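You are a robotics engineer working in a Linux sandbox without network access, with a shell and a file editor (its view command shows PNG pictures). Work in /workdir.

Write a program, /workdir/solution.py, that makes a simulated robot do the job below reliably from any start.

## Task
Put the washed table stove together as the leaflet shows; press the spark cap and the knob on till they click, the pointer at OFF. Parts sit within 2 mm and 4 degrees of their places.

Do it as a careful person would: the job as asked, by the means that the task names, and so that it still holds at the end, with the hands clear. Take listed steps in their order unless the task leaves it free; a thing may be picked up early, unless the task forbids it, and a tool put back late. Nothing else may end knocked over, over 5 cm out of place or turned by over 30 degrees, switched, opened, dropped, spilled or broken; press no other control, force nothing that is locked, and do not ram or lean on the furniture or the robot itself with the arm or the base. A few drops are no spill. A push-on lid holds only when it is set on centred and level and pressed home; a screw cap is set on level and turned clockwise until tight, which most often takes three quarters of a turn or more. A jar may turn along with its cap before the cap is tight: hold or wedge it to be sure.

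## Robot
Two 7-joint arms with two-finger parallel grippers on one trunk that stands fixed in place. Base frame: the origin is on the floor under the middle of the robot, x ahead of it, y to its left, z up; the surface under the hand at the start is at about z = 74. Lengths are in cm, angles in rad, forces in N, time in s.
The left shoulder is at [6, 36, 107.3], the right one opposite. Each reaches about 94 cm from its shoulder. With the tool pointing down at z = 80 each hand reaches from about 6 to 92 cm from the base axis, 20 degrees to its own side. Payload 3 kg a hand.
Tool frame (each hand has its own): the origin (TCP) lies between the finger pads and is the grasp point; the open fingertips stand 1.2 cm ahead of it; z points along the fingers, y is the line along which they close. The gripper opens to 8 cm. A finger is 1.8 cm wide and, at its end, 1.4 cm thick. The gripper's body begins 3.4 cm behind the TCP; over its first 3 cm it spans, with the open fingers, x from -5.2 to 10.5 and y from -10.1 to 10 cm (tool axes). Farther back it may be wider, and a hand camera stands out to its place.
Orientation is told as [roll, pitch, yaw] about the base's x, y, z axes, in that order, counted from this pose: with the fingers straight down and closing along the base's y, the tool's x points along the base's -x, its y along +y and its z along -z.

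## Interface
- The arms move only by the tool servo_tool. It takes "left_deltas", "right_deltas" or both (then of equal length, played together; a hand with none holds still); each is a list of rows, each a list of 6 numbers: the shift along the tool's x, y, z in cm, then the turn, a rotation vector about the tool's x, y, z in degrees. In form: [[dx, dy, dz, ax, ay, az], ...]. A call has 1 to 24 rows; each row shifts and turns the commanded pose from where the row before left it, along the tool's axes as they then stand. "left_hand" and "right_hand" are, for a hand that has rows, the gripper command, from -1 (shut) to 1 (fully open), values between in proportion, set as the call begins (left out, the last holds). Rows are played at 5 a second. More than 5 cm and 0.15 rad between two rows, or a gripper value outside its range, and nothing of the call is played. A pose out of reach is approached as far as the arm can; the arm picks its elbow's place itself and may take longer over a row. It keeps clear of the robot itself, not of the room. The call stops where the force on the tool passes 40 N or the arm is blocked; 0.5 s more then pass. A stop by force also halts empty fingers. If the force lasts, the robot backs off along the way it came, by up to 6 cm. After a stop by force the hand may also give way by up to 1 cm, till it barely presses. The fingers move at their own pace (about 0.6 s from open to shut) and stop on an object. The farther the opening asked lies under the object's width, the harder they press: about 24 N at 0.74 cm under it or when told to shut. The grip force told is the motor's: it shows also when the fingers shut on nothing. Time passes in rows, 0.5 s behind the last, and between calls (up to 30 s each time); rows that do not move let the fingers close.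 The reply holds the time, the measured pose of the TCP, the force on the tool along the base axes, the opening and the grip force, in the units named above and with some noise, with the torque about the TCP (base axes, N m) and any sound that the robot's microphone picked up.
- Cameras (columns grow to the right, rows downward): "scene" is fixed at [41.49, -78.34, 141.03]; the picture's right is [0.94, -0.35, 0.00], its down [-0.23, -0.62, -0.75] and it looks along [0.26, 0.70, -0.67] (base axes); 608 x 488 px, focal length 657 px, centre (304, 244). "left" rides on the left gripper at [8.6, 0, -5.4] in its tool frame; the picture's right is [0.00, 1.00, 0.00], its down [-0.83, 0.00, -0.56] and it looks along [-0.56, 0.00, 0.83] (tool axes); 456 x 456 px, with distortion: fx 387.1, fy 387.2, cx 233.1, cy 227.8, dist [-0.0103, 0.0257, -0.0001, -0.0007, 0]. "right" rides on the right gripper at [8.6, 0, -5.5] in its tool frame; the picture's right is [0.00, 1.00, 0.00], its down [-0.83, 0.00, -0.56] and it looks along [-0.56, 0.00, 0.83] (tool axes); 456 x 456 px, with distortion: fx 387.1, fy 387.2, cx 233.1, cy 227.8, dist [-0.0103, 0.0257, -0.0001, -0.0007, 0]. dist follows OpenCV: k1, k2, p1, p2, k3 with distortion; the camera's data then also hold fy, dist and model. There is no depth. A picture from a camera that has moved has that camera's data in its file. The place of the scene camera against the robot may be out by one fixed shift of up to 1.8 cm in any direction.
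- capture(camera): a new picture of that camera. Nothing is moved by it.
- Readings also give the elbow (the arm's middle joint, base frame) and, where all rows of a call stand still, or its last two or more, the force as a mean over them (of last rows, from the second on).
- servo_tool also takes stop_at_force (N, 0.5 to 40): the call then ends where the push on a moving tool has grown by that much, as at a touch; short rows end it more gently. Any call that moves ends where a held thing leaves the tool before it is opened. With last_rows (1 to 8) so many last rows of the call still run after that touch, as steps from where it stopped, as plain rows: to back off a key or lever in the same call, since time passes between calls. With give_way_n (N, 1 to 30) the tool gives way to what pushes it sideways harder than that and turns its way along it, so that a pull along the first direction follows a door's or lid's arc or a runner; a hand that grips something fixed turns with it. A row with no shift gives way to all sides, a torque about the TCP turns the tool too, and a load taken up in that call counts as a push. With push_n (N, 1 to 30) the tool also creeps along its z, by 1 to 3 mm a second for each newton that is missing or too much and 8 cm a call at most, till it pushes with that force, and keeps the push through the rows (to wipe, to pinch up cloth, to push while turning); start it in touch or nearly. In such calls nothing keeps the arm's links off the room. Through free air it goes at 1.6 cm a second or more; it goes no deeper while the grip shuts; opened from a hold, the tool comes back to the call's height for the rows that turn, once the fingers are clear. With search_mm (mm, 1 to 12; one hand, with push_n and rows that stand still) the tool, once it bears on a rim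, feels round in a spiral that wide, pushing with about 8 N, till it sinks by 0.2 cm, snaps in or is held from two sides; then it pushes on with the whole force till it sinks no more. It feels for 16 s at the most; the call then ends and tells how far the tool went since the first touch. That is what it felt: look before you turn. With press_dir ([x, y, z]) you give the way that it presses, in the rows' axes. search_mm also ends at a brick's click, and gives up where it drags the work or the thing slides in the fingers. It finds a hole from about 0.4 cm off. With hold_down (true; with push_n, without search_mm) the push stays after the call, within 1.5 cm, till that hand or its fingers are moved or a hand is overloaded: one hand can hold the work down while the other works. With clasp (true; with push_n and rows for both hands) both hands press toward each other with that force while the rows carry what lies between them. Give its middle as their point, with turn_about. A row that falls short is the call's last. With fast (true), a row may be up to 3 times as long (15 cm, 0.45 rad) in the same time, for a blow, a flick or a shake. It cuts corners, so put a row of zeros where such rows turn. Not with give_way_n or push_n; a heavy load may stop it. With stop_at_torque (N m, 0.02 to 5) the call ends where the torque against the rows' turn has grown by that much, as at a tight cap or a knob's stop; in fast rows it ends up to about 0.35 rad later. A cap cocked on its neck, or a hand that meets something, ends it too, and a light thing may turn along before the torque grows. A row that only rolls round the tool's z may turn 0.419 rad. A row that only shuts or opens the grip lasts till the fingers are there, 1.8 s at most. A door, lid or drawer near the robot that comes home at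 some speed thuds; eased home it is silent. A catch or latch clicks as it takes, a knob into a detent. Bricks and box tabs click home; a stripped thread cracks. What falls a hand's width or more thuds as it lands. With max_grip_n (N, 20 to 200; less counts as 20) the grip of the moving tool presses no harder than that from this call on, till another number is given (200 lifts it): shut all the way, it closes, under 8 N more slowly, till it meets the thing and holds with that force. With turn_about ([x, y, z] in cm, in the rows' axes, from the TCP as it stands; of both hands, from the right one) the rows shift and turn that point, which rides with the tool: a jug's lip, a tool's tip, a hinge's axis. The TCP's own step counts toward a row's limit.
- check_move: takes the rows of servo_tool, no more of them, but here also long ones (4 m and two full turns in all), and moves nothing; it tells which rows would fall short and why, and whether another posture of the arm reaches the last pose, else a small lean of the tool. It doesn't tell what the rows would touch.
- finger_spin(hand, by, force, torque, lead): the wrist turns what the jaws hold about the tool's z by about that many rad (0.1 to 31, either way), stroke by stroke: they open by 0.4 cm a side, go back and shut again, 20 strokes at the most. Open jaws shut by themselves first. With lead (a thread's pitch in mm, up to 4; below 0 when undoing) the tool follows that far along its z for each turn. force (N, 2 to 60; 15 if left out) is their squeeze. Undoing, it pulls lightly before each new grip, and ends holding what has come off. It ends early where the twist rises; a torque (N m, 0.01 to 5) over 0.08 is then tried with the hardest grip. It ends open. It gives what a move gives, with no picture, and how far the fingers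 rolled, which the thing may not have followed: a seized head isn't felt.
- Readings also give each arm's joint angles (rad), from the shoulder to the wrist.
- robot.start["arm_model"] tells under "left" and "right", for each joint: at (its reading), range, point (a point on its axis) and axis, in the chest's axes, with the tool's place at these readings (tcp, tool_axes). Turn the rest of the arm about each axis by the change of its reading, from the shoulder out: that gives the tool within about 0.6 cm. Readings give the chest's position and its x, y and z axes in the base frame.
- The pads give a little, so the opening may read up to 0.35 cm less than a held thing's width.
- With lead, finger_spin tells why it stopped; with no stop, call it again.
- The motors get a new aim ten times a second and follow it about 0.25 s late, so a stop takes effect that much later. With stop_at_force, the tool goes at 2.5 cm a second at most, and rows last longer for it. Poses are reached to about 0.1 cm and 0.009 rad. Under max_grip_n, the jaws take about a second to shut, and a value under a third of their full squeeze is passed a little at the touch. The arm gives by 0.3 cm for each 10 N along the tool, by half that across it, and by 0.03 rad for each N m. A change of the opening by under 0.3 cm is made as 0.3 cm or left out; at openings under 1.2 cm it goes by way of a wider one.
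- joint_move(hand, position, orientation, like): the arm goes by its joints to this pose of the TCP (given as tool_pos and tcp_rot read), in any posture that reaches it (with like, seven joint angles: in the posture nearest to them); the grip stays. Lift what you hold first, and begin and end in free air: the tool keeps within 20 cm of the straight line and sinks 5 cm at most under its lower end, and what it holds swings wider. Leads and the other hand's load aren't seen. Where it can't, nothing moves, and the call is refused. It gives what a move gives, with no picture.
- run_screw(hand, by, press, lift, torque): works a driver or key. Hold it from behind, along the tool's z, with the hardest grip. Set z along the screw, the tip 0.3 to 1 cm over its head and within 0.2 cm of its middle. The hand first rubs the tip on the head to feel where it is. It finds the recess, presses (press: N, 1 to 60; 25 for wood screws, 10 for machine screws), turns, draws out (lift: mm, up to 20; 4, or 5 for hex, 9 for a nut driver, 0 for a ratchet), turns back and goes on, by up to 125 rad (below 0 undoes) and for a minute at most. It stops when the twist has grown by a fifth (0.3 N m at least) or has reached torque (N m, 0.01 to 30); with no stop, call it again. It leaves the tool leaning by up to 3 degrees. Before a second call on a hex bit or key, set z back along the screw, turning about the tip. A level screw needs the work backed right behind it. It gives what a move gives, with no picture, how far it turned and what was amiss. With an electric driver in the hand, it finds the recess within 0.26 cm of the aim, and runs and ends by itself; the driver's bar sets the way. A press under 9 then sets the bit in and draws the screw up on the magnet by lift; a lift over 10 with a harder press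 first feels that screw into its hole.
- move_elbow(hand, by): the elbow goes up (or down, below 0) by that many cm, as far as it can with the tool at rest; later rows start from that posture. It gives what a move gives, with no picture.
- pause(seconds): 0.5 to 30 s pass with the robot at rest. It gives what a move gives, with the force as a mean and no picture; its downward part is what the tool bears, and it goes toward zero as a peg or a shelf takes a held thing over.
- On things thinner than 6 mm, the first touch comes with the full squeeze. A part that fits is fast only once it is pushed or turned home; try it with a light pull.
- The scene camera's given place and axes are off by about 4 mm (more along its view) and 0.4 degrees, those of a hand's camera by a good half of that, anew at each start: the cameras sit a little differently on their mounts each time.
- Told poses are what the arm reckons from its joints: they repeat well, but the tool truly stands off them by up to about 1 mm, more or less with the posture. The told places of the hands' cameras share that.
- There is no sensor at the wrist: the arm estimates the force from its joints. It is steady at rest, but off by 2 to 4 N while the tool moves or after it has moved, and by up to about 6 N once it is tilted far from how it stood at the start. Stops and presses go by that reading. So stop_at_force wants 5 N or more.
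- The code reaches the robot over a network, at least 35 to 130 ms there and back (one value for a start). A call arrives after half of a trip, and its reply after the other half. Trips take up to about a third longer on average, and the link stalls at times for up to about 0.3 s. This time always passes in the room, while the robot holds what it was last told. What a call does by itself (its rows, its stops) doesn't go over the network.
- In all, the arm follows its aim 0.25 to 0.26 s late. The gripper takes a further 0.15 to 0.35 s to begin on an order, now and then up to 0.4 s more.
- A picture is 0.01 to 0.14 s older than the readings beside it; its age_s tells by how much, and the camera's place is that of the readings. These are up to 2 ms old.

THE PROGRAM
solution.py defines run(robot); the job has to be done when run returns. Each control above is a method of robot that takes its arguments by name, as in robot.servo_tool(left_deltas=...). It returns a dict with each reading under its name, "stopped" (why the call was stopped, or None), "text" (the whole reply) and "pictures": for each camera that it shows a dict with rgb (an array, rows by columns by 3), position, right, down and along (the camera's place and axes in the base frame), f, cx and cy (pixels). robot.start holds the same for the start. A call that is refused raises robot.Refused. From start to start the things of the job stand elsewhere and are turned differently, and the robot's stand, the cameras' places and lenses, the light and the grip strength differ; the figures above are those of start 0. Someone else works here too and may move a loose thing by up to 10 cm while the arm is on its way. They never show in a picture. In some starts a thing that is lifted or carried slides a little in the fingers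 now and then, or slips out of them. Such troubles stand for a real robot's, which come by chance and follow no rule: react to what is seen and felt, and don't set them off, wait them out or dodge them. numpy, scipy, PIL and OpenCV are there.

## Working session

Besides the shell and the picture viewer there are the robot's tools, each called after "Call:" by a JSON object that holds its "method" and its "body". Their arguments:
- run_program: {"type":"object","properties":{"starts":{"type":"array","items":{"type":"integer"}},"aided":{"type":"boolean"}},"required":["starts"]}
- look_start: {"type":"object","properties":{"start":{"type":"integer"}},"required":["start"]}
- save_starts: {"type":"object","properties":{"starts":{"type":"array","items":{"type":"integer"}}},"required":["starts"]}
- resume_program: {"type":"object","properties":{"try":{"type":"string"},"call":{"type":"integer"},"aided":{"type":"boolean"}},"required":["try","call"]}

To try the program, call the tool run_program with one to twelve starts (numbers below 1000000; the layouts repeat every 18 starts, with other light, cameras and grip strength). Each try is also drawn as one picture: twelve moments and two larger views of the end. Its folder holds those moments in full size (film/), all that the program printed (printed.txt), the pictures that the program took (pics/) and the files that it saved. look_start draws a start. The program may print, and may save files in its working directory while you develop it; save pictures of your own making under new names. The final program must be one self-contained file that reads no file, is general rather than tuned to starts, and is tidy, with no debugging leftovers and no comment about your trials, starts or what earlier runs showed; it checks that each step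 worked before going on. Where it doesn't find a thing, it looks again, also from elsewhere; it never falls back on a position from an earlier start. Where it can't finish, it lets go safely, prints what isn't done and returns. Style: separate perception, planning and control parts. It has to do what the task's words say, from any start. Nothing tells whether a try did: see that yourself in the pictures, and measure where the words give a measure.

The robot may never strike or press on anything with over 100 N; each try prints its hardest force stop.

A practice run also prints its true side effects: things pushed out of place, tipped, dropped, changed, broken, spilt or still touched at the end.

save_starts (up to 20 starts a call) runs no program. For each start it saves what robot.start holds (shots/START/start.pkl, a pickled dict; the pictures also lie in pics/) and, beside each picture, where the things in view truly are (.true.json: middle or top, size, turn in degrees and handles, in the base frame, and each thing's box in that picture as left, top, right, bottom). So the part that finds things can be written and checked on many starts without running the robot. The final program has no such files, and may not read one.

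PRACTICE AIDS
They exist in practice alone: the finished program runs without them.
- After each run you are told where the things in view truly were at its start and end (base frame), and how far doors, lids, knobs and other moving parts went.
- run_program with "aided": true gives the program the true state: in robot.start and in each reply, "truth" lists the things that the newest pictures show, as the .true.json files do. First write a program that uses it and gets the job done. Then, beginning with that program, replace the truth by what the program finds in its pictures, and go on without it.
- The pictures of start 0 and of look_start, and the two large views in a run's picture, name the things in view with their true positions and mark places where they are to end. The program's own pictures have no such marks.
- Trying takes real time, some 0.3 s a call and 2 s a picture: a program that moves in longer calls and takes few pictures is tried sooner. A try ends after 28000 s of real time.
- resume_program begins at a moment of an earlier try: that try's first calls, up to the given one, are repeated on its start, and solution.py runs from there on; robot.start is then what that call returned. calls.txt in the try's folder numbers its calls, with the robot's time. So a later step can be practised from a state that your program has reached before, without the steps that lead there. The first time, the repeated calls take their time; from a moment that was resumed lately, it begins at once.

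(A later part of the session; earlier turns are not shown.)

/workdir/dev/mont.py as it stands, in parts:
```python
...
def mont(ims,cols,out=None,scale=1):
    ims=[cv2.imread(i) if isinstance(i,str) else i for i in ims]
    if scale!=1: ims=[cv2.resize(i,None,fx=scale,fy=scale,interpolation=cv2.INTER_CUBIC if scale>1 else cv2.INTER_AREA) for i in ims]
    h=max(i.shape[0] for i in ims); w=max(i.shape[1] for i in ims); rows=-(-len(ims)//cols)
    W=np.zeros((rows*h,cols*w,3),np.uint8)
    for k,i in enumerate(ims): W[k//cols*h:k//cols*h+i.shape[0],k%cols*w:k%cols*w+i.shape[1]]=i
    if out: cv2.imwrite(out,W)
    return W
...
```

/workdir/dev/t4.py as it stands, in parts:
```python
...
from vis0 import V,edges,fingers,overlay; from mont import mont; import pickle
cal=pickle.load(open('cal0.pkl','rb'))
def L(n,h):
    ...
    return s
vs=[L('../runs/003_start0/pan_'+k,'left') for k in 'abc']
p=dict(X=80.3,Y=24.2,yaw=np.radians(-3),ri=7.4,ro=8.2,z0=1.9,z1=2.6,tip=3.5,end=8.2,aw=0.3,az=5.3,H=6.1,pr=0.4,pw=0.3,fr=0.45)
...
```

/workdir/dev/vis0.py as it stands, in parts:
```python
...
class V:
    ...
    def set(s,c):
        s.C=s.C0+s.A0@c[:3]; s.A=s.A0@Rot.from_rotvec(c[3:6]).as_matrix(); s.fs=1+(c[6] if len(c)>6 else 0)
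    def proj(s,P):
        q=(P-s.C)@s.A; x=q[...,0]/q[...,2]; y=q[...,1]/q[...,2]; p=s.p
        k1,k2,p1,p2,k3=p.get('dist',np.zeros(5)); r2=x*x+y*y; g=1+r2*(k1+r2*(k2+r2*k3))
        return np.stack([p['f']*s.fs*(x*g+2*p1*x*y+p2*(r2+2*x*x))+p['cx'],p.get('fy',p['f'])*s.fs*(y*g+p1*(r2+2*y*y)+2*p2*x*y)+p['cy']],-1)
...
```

```bash
cd /workdir/dev; cat > t5.py <<'E'
from vis0 import *; from mont import mont
import json
cal=pickle.load(open('cal0.pkl','rb'))
def L(n,h):
    v=V(n,h); v.set(np.array([cal[h[0]+str(i)] for i in range(7)])); return v
def plane(v,o,a,b,na,nb,res):
    A,B=np.meshgrid(np.arange(0,na,res),np.arange(0,nb,res)); uv=v.proj(np.array(o)+A[...,None]*a+B[...,None]*b).astype(np.float32)
    return cv2.remap(v.rgb,uv[...,0],uv[...,1],cv2.INTER_LINEAR).astype(float).mean(2)
def peaks(g,res,o,sgn=1,thr=2.5):
    d=np.abs(np.gradient(g)); return [round(o+sgn*i*res,2) for i in range(1,len(d)-1) if d[i]>thr and d[i]>=d[i-1] and d[i]>d[i+1]]
X,Y,Z=np.eye(3)
for n in ['stove_0','stove_2','stove_4']:
    v=L('../runs/003_start0/'+n,'right')
    print(n,'x',peaks(plane(v,[71-18,-4-2,79],X,Y*0.3,30,3,0.04).mean(0),0.04,-18,thr=1.5),'y',peaks(plane(v,[71-9,-4-13,79],Y,X,26,1,0.04).mean(0),0.04,-13,thr=1.5))
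# leaflet plane by photo-consistency
vs=[L(f'../runs/002_start0/leaf_{k}','right') for k in ['all','0_5','1_-5','2_5','1_5','2_-5']]
best=[]
for x0 in np.arange(84.6,86.2,0.1):
  for le in np.arange(16,25,0.5):
    up=np.array([np.sin(np.radians(le)),0,np.cos(np.radians(le))]); s=0
    for v,u0,y0 in((vs[1],19,-11),(vs[3],4,-11),(vs[2],9,-21)):
        a=plane(vs[0],np.array([x0,y0,74])+u0*up,Y,up,8,6,0.1); b=plane(v,np.array([x0,y0,74])+u0*up,Y,up,8,6,0.1); s+=np.corrcoef(a.ravel(),b.ravel())[0,1]
    best.append((s,x0,le))
s,x0,le=max(best); print(s,x0,le); up=np.array([np.sin(np.radians(le)),0,np.cos(np.radians(le))])
im=plane(vs[0],np.array([x0,-12+24,74])+34*up,-Y,-up,48,36,0.06)
g=np.median(im[150:520],0); from scipy.signal import find_peaks
print('cols',[round(24-i*0.06,2) for i in find_peaks(-g,prominence=8)[0]],peaks(g,0.06,24,-1,2))
g=np.median(im[:,80:720],1); print('rows',[round(34-i*0.06,2) for i in find_peaks(-g,prominence=8)[0]],peaks(g,0.06,34,-1,2))
v=L('../runs/003_start0/knob_a','right'); print('back',peaks(plane(v,[86,-41,74],X,Y,16,2,0.05).mean(0),0.05,86,thr=1.5),'right',peaks(plane(v,[80,-50,74],Y,X,8,2,0.05).mean(0),0.05,-50,thr=3))
S=[cv2.imread(f'../shots/{s}/pics/000_scene.png') for s in(3,8,14)]
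mont([cv2.resize(im.astype(np.uint8),(420,315))[...,None].repeat(3,2)]+[s[:315,:300] for s in S],4,'m1.png')
E
python3 t5.py
```

```text
stove_0 x [-16.68, -16.4, -16.08, -15.96, -15.76, -15.64, -12.12, -12.0, -11.56, -11.44, -2.04, -1.64, -1.44, 1.6, 1.88, 2.28, 2.68, 9.24, 9.68, 9.92, 10.16, 10.8, 10.96, 11.16, 11.32, 11.44, 11.52, 11.68, 11.8, 11.88] y [-12.72, -10.48, -10.36, 10.32, 10.44, 11.6, 11.96, 12.04]
stove_2 x [-17.84, -16.72, -16.56, -16.44, -16.32, -16.2, -15.92, -15.76, -15.68, -12.16, -12.04, -11.56, -11.44, -2.4, -2.08, -1.12, -0.68, -0.44, 2.36, 9.2, 9.44, 10.12, 10.28, 11.72] y [-10.48, 10.44]
stove_4 x [-17.76, -17.6, -16.12, -15.76, -15.64, -12.16, -12.0, -11.6, -11.44, -2.52, -2.24, -2.04, -1.36, -1.2, -0.8, -0.56, -0.24, 0.24, 0.4, 0.6, 0.8, 1.2, 1.92, 9.2, 9.6, 9.88, 10.24, 11.0, 11.16, 11.32, 11.48, 11.72, 11.8, 11.92] y [-11.68, -11.12, -10.68, -10.52, -10.44, 10.36, 12.2, 12.32, 12.64]
2.7431790267093707 84.6 16.5
cols [np.float64(21.0), np.float64(19.92), np.float64(19.26), np.float64(14.82), np.float64(11.82), np.float64(10.02), np.float64(5.22), np.float64(4.8), np.float64(3.96), np.float64(0.06), np.float64(-0.12), np.float64(-4.74), np.float64(-10.02), np.float64(-13.02), np.float64(-13.68), np.float64(-13.86), np.float64(-15.06), np.float64(-17.04), np.float64(-17.64), np.float64(-20.04)] [23.52, 20.88, 20.04, 19.86, 19.68, 18.96, 18.78, 17.82, 15.3, 15.12, 14.94, 12.0, 11.88, 11.64, 11.1, 10.14, 9.84, 9.66, 9.0, 8.88, 8.4, 7.62, 6.42, 5.46, 5.28, 5.16, 5.04, 4.92, 4.56, 4.44, 4.08, 3.72, 3.18, 3.06, 2.4, 1.32, 0.12, -0.06, -0.18, -1.62, -2.94, -3.3, -3.84, -4.2, -4.44, -4.68, -5.4, -6.12, -6.78, -7.26, -8.52, -8.88, -9.9, -10.2, -12.18, -12.42, -12.66, -12.78, -13.02, -13.62, -13.8, -13.98, -14.22, -15.0, -16.08, -16.32, -16.56, -16.8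, -16.92, -17.1, -17.58, -17.82, -19.92, -20.1, -20.94]
rows [np.float64(30.64), np.float64(27.46), np.float64(20.2), np.float64(18.88), np.float64(18.7), np.float64(12.76), np.float64(11.14), np.float64(10.18), np.float64(8.26), np.float64(6.88), np.float64(2.74), np.float64(1.42), np.float64(0.64)] [30.58, 29.56, 27.52, 27.4, 23.92, 22.36, 22.06, 21.46, 21.34, 20.26, 20.02, 19.12, 18.94, 18.82, 18.64, 14.38, 13.3, 12.7, 12.28, 11.68, 11.44, 11.2, 10.96, 10.6, 10.24, 10.12, 9.94, 8.98, 8.56, 8.08, 7.6, 7.3, 7.12, 6.94, 6.82, 6.46, 2.44, 2.2, 1.9, 1.48, 1.36, 0.76, 0.46]
back [86.65, 86.95, 87.1, 96.0, 97.8, 97.95, 99.15] right [-45.5, -44.9]
```

View /workdir/dev/m1.png

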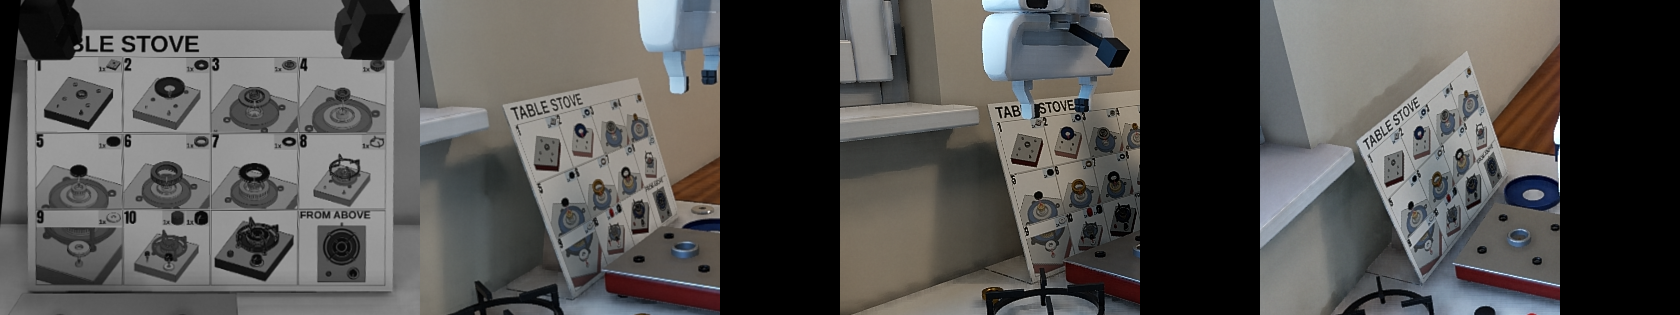

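```bash
cd /workdir; ls; ls dev src runs; cat src/a_geometry.py
```

```text
dev
pics
runs
shots
solution.py
src
start0
dev:
cal0.pkl
e1.py
e2.py
e3.py
e4.py
e5.py
e6.py
e7.py
leaf.png
lib0.py
lib1.py
m1.png
m2.png
m3.png
mont.py
scenes0.png
scenes1.png
scenes2.png
t1.py
t2.py
t3.py
t4.py
t5.py
tab.py
vis0.py

runs:
002_start0
003_start0
004_start0
005_start0
006_start0
007_start0
008_start0
009_start0
010_start0

src:
a_geometry.py
"""Puts the table stove together with two arms, guided by the hand cameras.

The file has four parts: shapes, perception, planning and control.
Lengths are in cm. A pose is a 4 x 4 matrix; a part's origin is the middle of its foot.
"""
import itertools
from dataclasses import dataclass

import cv2
import numpy as np
from scipy.spatial.transform import Rotation

# ======================================================================================
# Shapes
# ======================================================================================

UP = np.array([0.0, 0.0, 1.0])


def pose_of(position=(0, 0, 0), turn=(0, 0, 0)):
    """A pose from a position and a rotation vector or matrix."""
    pose = np.eye(4)
    turn = np.asarray(turn, float)
    pose[:3, :3] = turn if turn.ndim == 2 else cv2.Rodrigues(turn)[0]
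    pose[:3, 3] = position
    return pose


def spin(angle):
    return pose_of(turn=(0, 0, angle))


def shifted(pose, shift):
    moved = pose.copy()
    moved[:3, 3] += shift
    return moved


def raised(pose, height):
    return shifted(pose, (0, 0, height))


def nudged(pose, change):
    """The pose shifted and turned about its own origin, along its parent's axes."""
    return pose_of(pose[:3, 3] + change[:3], cv2.Rodrigues(change[3:6])[0] @ pose[:3, :3])


def inverse(pose):
    return pose_of(-pose[:3, 3] @ pose[:3, :3], pose[:3, :3].T)


def carry(pose, points):
    return np.asarray(points, float) @ pose[:3, :3].T + pose[:3, 3]


def turn_between(start, end):
    """The rotation vector, in the parent's axes, that turns one pose into the other."""
    return Rotation.from_matrix(end[:3, :3] @ start[:3, :3].T).as_rotvec()


def heading(pose):
    return np.arctan2(pose[1, 0], pose[0, 0])


def tilt_of(pose):
    return np.arccos(np.clip(pose[2, 2], -1, 1))


def wrapped(angle, period=2 * np.pi):
    return (angle + period / 2) % period - period / 2


def unit(vectors):
    return vectors / np.maximum(np.linalg.norm(vectors, axis=-1, keepdims=True), 1e-9)


def circle(radius, height, count):
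    angles = np.arange(count) * 2 * np.pi / count
    return np.stack([radius * np.cos(angles), radius * np.sin(angles), np.full(count, height)], 1)


class Shape:
    """A rigid thing made of turned pieces and boxes, with the edges that pictures show of it."""

    def __init__(self):
        self.points, self.tangents = np.zeros((0, 3)), np.zeros((0, 3))
        self.bands = np.zeros((0, 6))  # axis x, y; then radius and height at either end
        self.columns = []
        self.boxes = []

    def _add(self, points, tangents):
        self.points = np.vstack([self.points, points])
        self.tangents = np.vstack([self.tangents, tangents])

    def turned(self, profile, edges, at=(0, 0)):
        """Adds a turned piece; edges lists the profile's corners that show as circles."""
        for index in edges:
            radius, height = profile[index]
            ring = circle(radius, height, int(24 + 12 * radius))
            self._add(ring + [*at, 0], np.cross(UP, ring) / radius)
        for low, high in zip(profile, profile[1:]):
            self.bands = np.vstack([self.bands, [*at, *low, *high]])
            if high[1] - low[1] > 0.6 and abs(high[0] - low[0]) < 0.15:
                self.columns.append((*at, *low, *high))
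        return self

    def line(self, start, end, spacing=0.35):
        start, end = np.array(start, float), np.array(end, float)
        count = max(1, int(np.linalg.norm(end - start) / spacing))
        points = start + (np.arange(count)[:, None] + 0.5) / count * (end - start)
        self._add(points, np.tile(unit(end - start), (count, 1)))
        return self

    def box(self, low, high, frame=np.eye(4), edges=""):
        """Adds a box; edges names the axes along which its edges show."""
        low, high = np.minimum(low, high), np.maximum(low, high)
        self.boxes.append((inverse(frame), low, high))
        for axis in ("xyz".index(letter) for letter in edges):
            for corner in itertools.product(*zip(low, high)):
                if corner[axis] == low[axis]:
                    end = np.where(np.arange(3) == axis, high, corner)
                    self.line(carry(frame, corner), carry(frame, end))
        return self

    def hides(self, points, eye):
        """Which of the points the shape hides from the eye, all in the shape's frame."""
        rays = unit(eye - points)
        hidden = np.zeros(len(points), bool)
        with np.errstate(divide="ignore", invalid="ignore"):
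            if len(self.bands):
                hidden |= self._bands_hit(points, rays)
            for frame, low, high in self.boxes:
                start, way = carry(frame, points), rays @ frame[:3, :3].T
                first, second = (low - start) / way, (high - start) / way
                enter, leave = np.minimum(first, second).max(1), np.maximum(first, second).min(1)
                hidden |= leave > np.maximum(enter, 0) + 0.03
        return hidden

    def _bands_hit(self, points, rays):
        ax, ay, r0, z0, r1, z1 = self.bands.T
        x, y, z = points[:, :1] - ax, points[:, 1:2] - ay, points[:, 2:]
        dx, dy, dz = rays[:, :1], rays[:, 1:2], rays[:, 2:]
        flat = z0 == z1
        t = (z0 - z) / dz
        radius = np.hypot(x + t * dx, y + t * dy)
        hit = flat & (t > 0.03) & ((radius - r0) * (radius - r1) < 0)
        slope = (r1 - r0) / np.where(flat, 1, z1 - z0)
        here, growth = r0 + slope * (z - z0), slope * dz
        a, b = dx ** 2 + dy ** 2 - growth ** 2, x * dx + y * dy - here * growth
        root = np.sqrt(b ** 2 - a * (x ** 2 + y ** 2 - here ** 2))
        for t in ((-b - root) / a, (-b + root) / a):
            hit |= ~flat & (t > 0.03) & ((z + t * dz - z0) * (z + t * dz - z1) < 0)
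        return hit.any(1)

    def outline(self, eye):
        """The edge points that the eye sees and their directions, in the shape's frame."""
        points, tangents = [self.points], [self.tangents]
        for x, y, r0, z0, r1, z1 in self.columns:
            towards = eye[:2] - (x, y)
            distance = np.linalg.norm(towards)
            if distance < 1.5 * r0:
                continue
            count = int((z1 - z0) / 0.2)
            share = (np.arange(count)[:, None] + 0.5) / count
            for side in (-1, 1):
                angle = np.arctan2(towards[1], towards[0]) + side * np.arccos(r0 / distance)
                ends = np.array([[x + (r + 0.002) * np.cos(angle), y + (r + 0.002) * np.sin(angle), z]
                                 for r, z in ((r0, z0), (r1, z1))])
                points.append(ends[0] + share * (ends[1] - ends[0]))
                tangents.append(np.tile(unit(ends[1] - ends[0]), (count, 1)))
        points, tangents = np.vstack(points), np.vstack(tangents)
        seen = ~self.hides(points, eye)
        return points[seen], tangents[seen]
```

```bash
cd /workdir; cat dev/lib0.py; cat dev/lib1.py; cat dev/vis0.py; cat dev/mont.py
```

```text
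import numpy as np, cv2, pickle, json
from scipy.spatial.transform import Rotation as Rot
R0=np.diag([-1.,1.,-1.])
def rot_of(rpy): return Rot.from_euler('xyz',rpy).as_matrix()@R0
def down(yaw=0,pitch=0,roll=0): return Rot.from_euler('z',yaw,degrees=True).as_matrix()@Rot.from_euler('xy',[roll,pitch],degrees=True).as_matrix()@R0
CAM=np.array([8.6,0,-5.45]); ALONG=np.array([-0.562,0,0.827])
class Bot:
    def __init__(s,robot):
        s.r=robot; s.last=robot.start; s.shots=[]
    def pose(s,h): return np.array(s.last[h+'_tool_pos']),rot_of(s.last[h+'_tcp_rot'])
    def rows(s,h,way,step=3.5,turn=0.13):
        p,R=s.pose(h); out=[]
        for q,Q in way:
            q=np.array(q,float); Q=R if Q is None else Q
            rv=Rot.from_matrix(R.T@Q).as_rotvec()
            n=max(1,int(np.ceil(max(np.linalg.norm(q-p)/step,np.linalg.norm(rv)/turn))))
            d=(q-p)/n; dR=Rot.from_rotvec(rv/n).as_matrix()
            for i in range(n):
                out.append([float(x) for x in (*(R.T@d),*np.degrees(rv/n))]); R=R@dR
            p=q
        return out
    def go(s,h,way,grip=None,step=3.5,turn=0.13,**kw):
        rows=s.rows(h,way,step,turn)
        for i in range(0,len(rows),24):
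            a={h+'_deltas':rows[i:i+24]}
            if grip is not None: a[h+'_hand']=grip
            s.last=s.r.servo_tool(**a,**kw)
            if s.last['stopped']: print('STOP',s.last['stopped']); break
        return s.last
    def still(s,h,n,grip=None,**kw):
        a={h+'_deltas':[[0]*6]*n}
        if grip is not None: a[h+'_hand']=grip
        s.last=s.r.servo_tool(**a,**kw); return s.last
    def shot(s,cam,name):
        rep=s.r.capture(camera=cam); p=rep['pictures'][cam]
        pickle.dump(dict(pic=p,rep={k:v for k,v in rep.items() if k!='pictures'}),open(name+'.pkl','wb'))
        cv2.imwrite(name+'.png',p['rgb'][:,:,::-1]); return rep
    def look(s,h,at,R,dist):
        return np.array(at)-R@ALONG*dist-R@CAM,R
    def show(s,h,tag=''):
        l=s.last; print(tag,'t',l.get('time_s'),l[h+'_tool_pos'],l[h+'_tcp_rot'],'F',l[h+'_ft_force'],'M',l[h+'_moment'],'w',l[h+'_grip_width'],l[h+'_grasp_force'],l['stopped'],[v for k,v in l.items() if 'sound' in k])
class Bot2(Bot):
    def __init__(s,robot):
        super().__init__(robot); s.aim={h:Bot.pose(s,h) for h in('left','right')}
    def rows(s,h,way,step=3.5,turn=0.13):
        p,R=s.aim[h]; out=[]
        for q,Q in way:
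            q=np.array(q,float); Q=R if Q is None else Q
            rv=Rot.from_matrix(R.T@Q).as_rotvec()
            n=max(1,int(np.ceil(max(np.linalg.norm(q-p)/step,np.linalg.norm(rv)/turn))))
            d=(q-p)/n; dR=Rot.from_rotvec(rv/n).as_matrix()
            for i in range(n):
                out.append([float(x) for x in (*(R.T@d),*np.degrees(rv/n))]); R=R@dR
            p=q
        s.aim[h]=(p,R)
        return out
    def go(s,h,way,grip=None,step=3.5,turn=0.13,**kw):
        r=super().go(h,way,grip,step,turn,**kw)
        if r['stopped']: s.aim[h]=s.pose(h)
        return r
    def settle(s,h,p,R,n=3,log=False):
        p=np.array(p,float)
        for i in range(n):
            q,Q=s.pose(h); e=p-q; rv=Rot.from_matrix(R@Q.T).as_rotvec()
            if log: print('  err',e.round(2),rv.round(3))
            if np.abs(e).max()<0.025 and np.abs(rv).max()<0.003: break
            a,A=s.aim[h]; s.go(h,[(a+e,Rot.from_rotvec(rv).as_matrix()@A)])
    def via(s,h,p,R,z=92,grip=None):
        c=s.aim[h][0]; z=max(z,p[2])
        s.go(h,[([c[0],c[1],max(z,c[2])],None),([p[0],p[1],z],R),(p,R)],grip=grip)
    def truth(s,n,cam):
        r=s.r.capture(camera=cam)
        for t in r['truth']:
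            if t['name']==n: print('   truth',n,t['centre'],t['yaw'],t['tilt'],t['foot_top_z']); return np.array(t['centre']),t['yaw']
        print('   not seen',n)
import numpy as np, cv2, pickle
from scipy.spatial.transform import Rotation as Rot
from scipy.optimize import least_squares
from scipy.ndimage import map_coordinates
class V:
    def __init__(s,path,hand):
        d=pickle.load(open(path+'.pkl','rb')); p=d['pic']; s.p=p; s.hand=hand; s.name=path.split('/')[-1]; s.rep=d['rep']
        s.rgb=p['rgb']; A=np.array([p['right'],p['down'],p['along']],float).T
        u,_,vt=np.linalg.svd(A); s.A0=u@vt; s.C0=np.array(p['position'],float); s.set(np.zeros(7))
        s.img=cv2.GaussianBlur(np.log(s.rgb.astype(np.float32)+25),(0,0),0.7)
    def set(s,c):
        s.C=s.C0+s.A0@c[:3]; s.A=s.A0@Rot.from_rotvec(c[3:6]).as_matrix(); s.fs=1+(c[6] if len(c)>6 else 0)
    def proj(s,P):
        q=(P-s.C)@s.A; x=q[...,0]/q[...,2]; y=q[...,1]/q[...,2]; p=s.p
        k1,k2,p1,p2,k3=p.get('dist',np.zeros(5)); r2=x*x+y*y; g=1+r2*(k1+r2*(k2+r2*k3))
        return np.stack([p['f']*s.fs*(x*g+2*p1*x*y+p2*(r2+2*x*x))+p['cx'],p.get('fy',p['f'])*s.fs*(y*g+p1*(r2+2*y*y)+2*p2*x*y)+p['cy']],-1)
    def ortho(s,c,half,z,res):
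        g=np.arange(-half,half,res); X,Y=np.meshgrid(c[0]-g,c[1]-g,indexing='ij')
        uv=s.proj(np.stack([X,Y,np.full_like(X,z)],-1)).astype(np.float32)
        return cv2.remap(s.rgb,uv[...,0],uv[...,1],cv2.INTER_CUBIC)
def hidden(P,C,prof,o=np.zeros(3),eps=0.03):
    p=P-o; d=C-P; L=np.linalg.norm(d,axis=1); d=d/L[:,None]; out=np.zeros(len(P),bool)
    for (r0,z0),(r1,z1) in zip(prof[:-1],prof[1:]):
        if abs(z1-z0)<1e-6:
            t=(z0-p[:,2])/d[:,2]; r=np.hypot(p[:,0]+t*d[:,0],p[:,1]+t*d[:,1])
            out|=(t>eps)&(r>min(r0,r1))&(r<max(r0,r1))
        else:
            k=(r1-r0)/(z1-z0); e=r0+k*(p[:,2]-z0); f=k*d[:,2]
            a=d[:,0]**2+d[:,1]**2-f*f; b=p[:,0]*d[:,0]+p[:,1]*d[:,1]-e*f; c=p[:,0]**2+p[:,1]**2-e*e
            D=b*b-a*c; q=np.sqrt(np.maximum(D,0))
            for t in ((-b-q)/a,(-b+q)/a):
                z=p[:,2]+t*d[:,2]; out|=(D>0)&(t>eps)&(z>min(z0,z1))&(z<max(z0,z1))
    return out
def edges(v,uv,n,rng):
    s=np.arange(-rng-1,rng+1.01,0.5); t=np.stack([-n[:,1],n[:,0]],1); pr=0
    for w in(-1,0,1):
        q=((uv+w*t)[:,None]+s[None,:,None]*n[:,None]).astype(np.float32)
        pr=pr+np.stack([map_coordinates(v.img[...,c],[q[...,1],q[...,0]],order=1,mode='nearest') for c in range(3)],-1)/3
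    g=np.linalg.norm(pr[:,2:]-pr[:,:-2],axis=-1); s=s[1:-1]
    pk=(g[:,1:-1]>=g[:,:-2])&(g[:,1:-1]>g[:,2:])
    sc=pk*np.sqrt(g[:,1:-1])*np.exp(-0.5*(s[1:-1]/(0.6*rng))**2); i=sc.argmax(1)+1; k=np.arange(len(uv))
    a,b,c=g[k,i-1],g[k,i],g[k,i+1]; off=s[i]+0.25*(a-c)/np.minimum(a-2*b+c,-1e-6)
    return off,b*(sc.max(1)>0)
def fingers(uv): return (uv[:,1]>330)&((uv[:,0]<100)|(uv[:,0]>372))
def solve(views,build,x0,prior,rngs=(6,4,3,2,2,1.5,1.5),verbose=True):
    """build(x,v)->list of (profile,origin,[indices of vertices used as edges]); also sets cam"""
    names=list(x0); x=np.array([x0[k] for k in names],float); xi=x.copy(); sig=np.array([prior.get(k,prior['*']) for k in names])
    def pts(x,v,da=0):
        S=build(dict(zip(names,x)),v); out=[]
        for prof,o,use in S:
            for i in use:
                r,z=prof[i]; n=int(24+12*round(v.cache.setdefault((len(out)),r))); a=np.arange(n)*2*np.pi/n+da
                out.append(o+np.stack([r*np.cos(a),r*np.sin(a),np.full(n,z)],1))
        return np.concatenate(out),S
    for v in views: v.cache={}
    for rng in rngs:
        M=[]
        for v in views:
            P,S=pts(x,v); uv=v.proj(P); t=v.proj(pts(x,v,0.01)[0])-uv; t/=np.linalg.norm(t,axis=1)[:,None]; n=np.stack([t[:,1],-t[:,0]],1)
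            ok=(uv>5).all(1)&(uv<450).all(1)&~fingers(uv)&((P-v.C)@v.A[:,2]>3)
            for prof,o,_ in S: ok&=~hidden(P,v.C,prof,o)
            off,g=edges(v,np.where(ok[:,None],uv,0),n,rng); w=np.clip((g-0.03)/0.1,0,1)*ok
            M.append((uv+off[:,None]*n,n,w)); v.last=(uv,ok,w,off)
        def res(x):
            r=[]
            for v,(m,n,w) in zip(views,M):
                P,_=pts(x,v); k=w>0; r.append(((v.proj(P[k])-m[k])*n[k]).sum(1)*w[k])
            return np.concatenate(r+[(x-xi)/sig])
        for it in range(3):
            r=res(x); J=np.stack([(res(x+np.eye(len(x))[i]*1e-5)-r)/1e-5 for i in range(len(x))],1)
            W=1/(1+(r/(0.25*rng))**2); W[-len(x):]=1
            H=J.T@(J*W[:,None]); x=x-np.linalg.solve(H,J.T@(W*r))
    if verbose: print('n',len(r),'med',np.median(np.abs(r[:-len(x)])).round(3))
    return dict(zip(names,x)),dict(zip(names,np.sqrt(np.diag(np.linalg.inv(H)))))
def overlay(v,size=450,pad=12):
    uv,ok,w,off=v.last; q=uv[ok]; lo=q.min(0)-pad; hi=q.max(0)+pad; c=(lo+hi)/2; s=size/(hi-lo).max()
    M=np.array([[-s,0,size/2+s*c[0]],[0,-s,size/2+s*c[1]]]); g=(255*(v.rgb/255.)**0.7).astype(np.uint8)
    im=cv2.warpAffine(g[:,:,::-1],M,(size,size),flags=cv2.INTER_CUBIC)
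    for p,ww in zip(q@M[:,:2].T+M[:,2],w[ok]): cv2.circle(im,tuple(np.round(p*16).astype(int)),14,(0,255,0) if ww>0.3 else (0,0,255),-1,cv2.LINE_AA,4)
    return im
import sys,cv2,numpy as np
def mont(ims,cols,out=None,scale=1):
    ims=[cv2.imread(i) if isinstance(i,str) else i for i in ims]
    if scale!=1: ims=[cv2.resize(i,None,fx=scale,fy=scale,interpolation=cv2.INTER_CUBIC if scale>1 else cv2.INTER_AREA) for i in ims]
    h=max(i.shape[0] for i in ims); w=max(i.shape[1] for i in ims); rows=-(-len(ims)//cols)
    W=np.zeros((rows*h,cols*w,3),np.uint8)
    for k,i in enumerate(ims): W[k//cols*h:k//cols*h+i.shape[0],k%cols*w:k%cols*w+i.shape[1]]=i
    if out: cv2.imwrite(out,W)
    return W
if __name__=='__main__':
    mont(sys.argv[4:],int(sys.argv[2]),sys.argv[1],float(sys.argv[3]))
```

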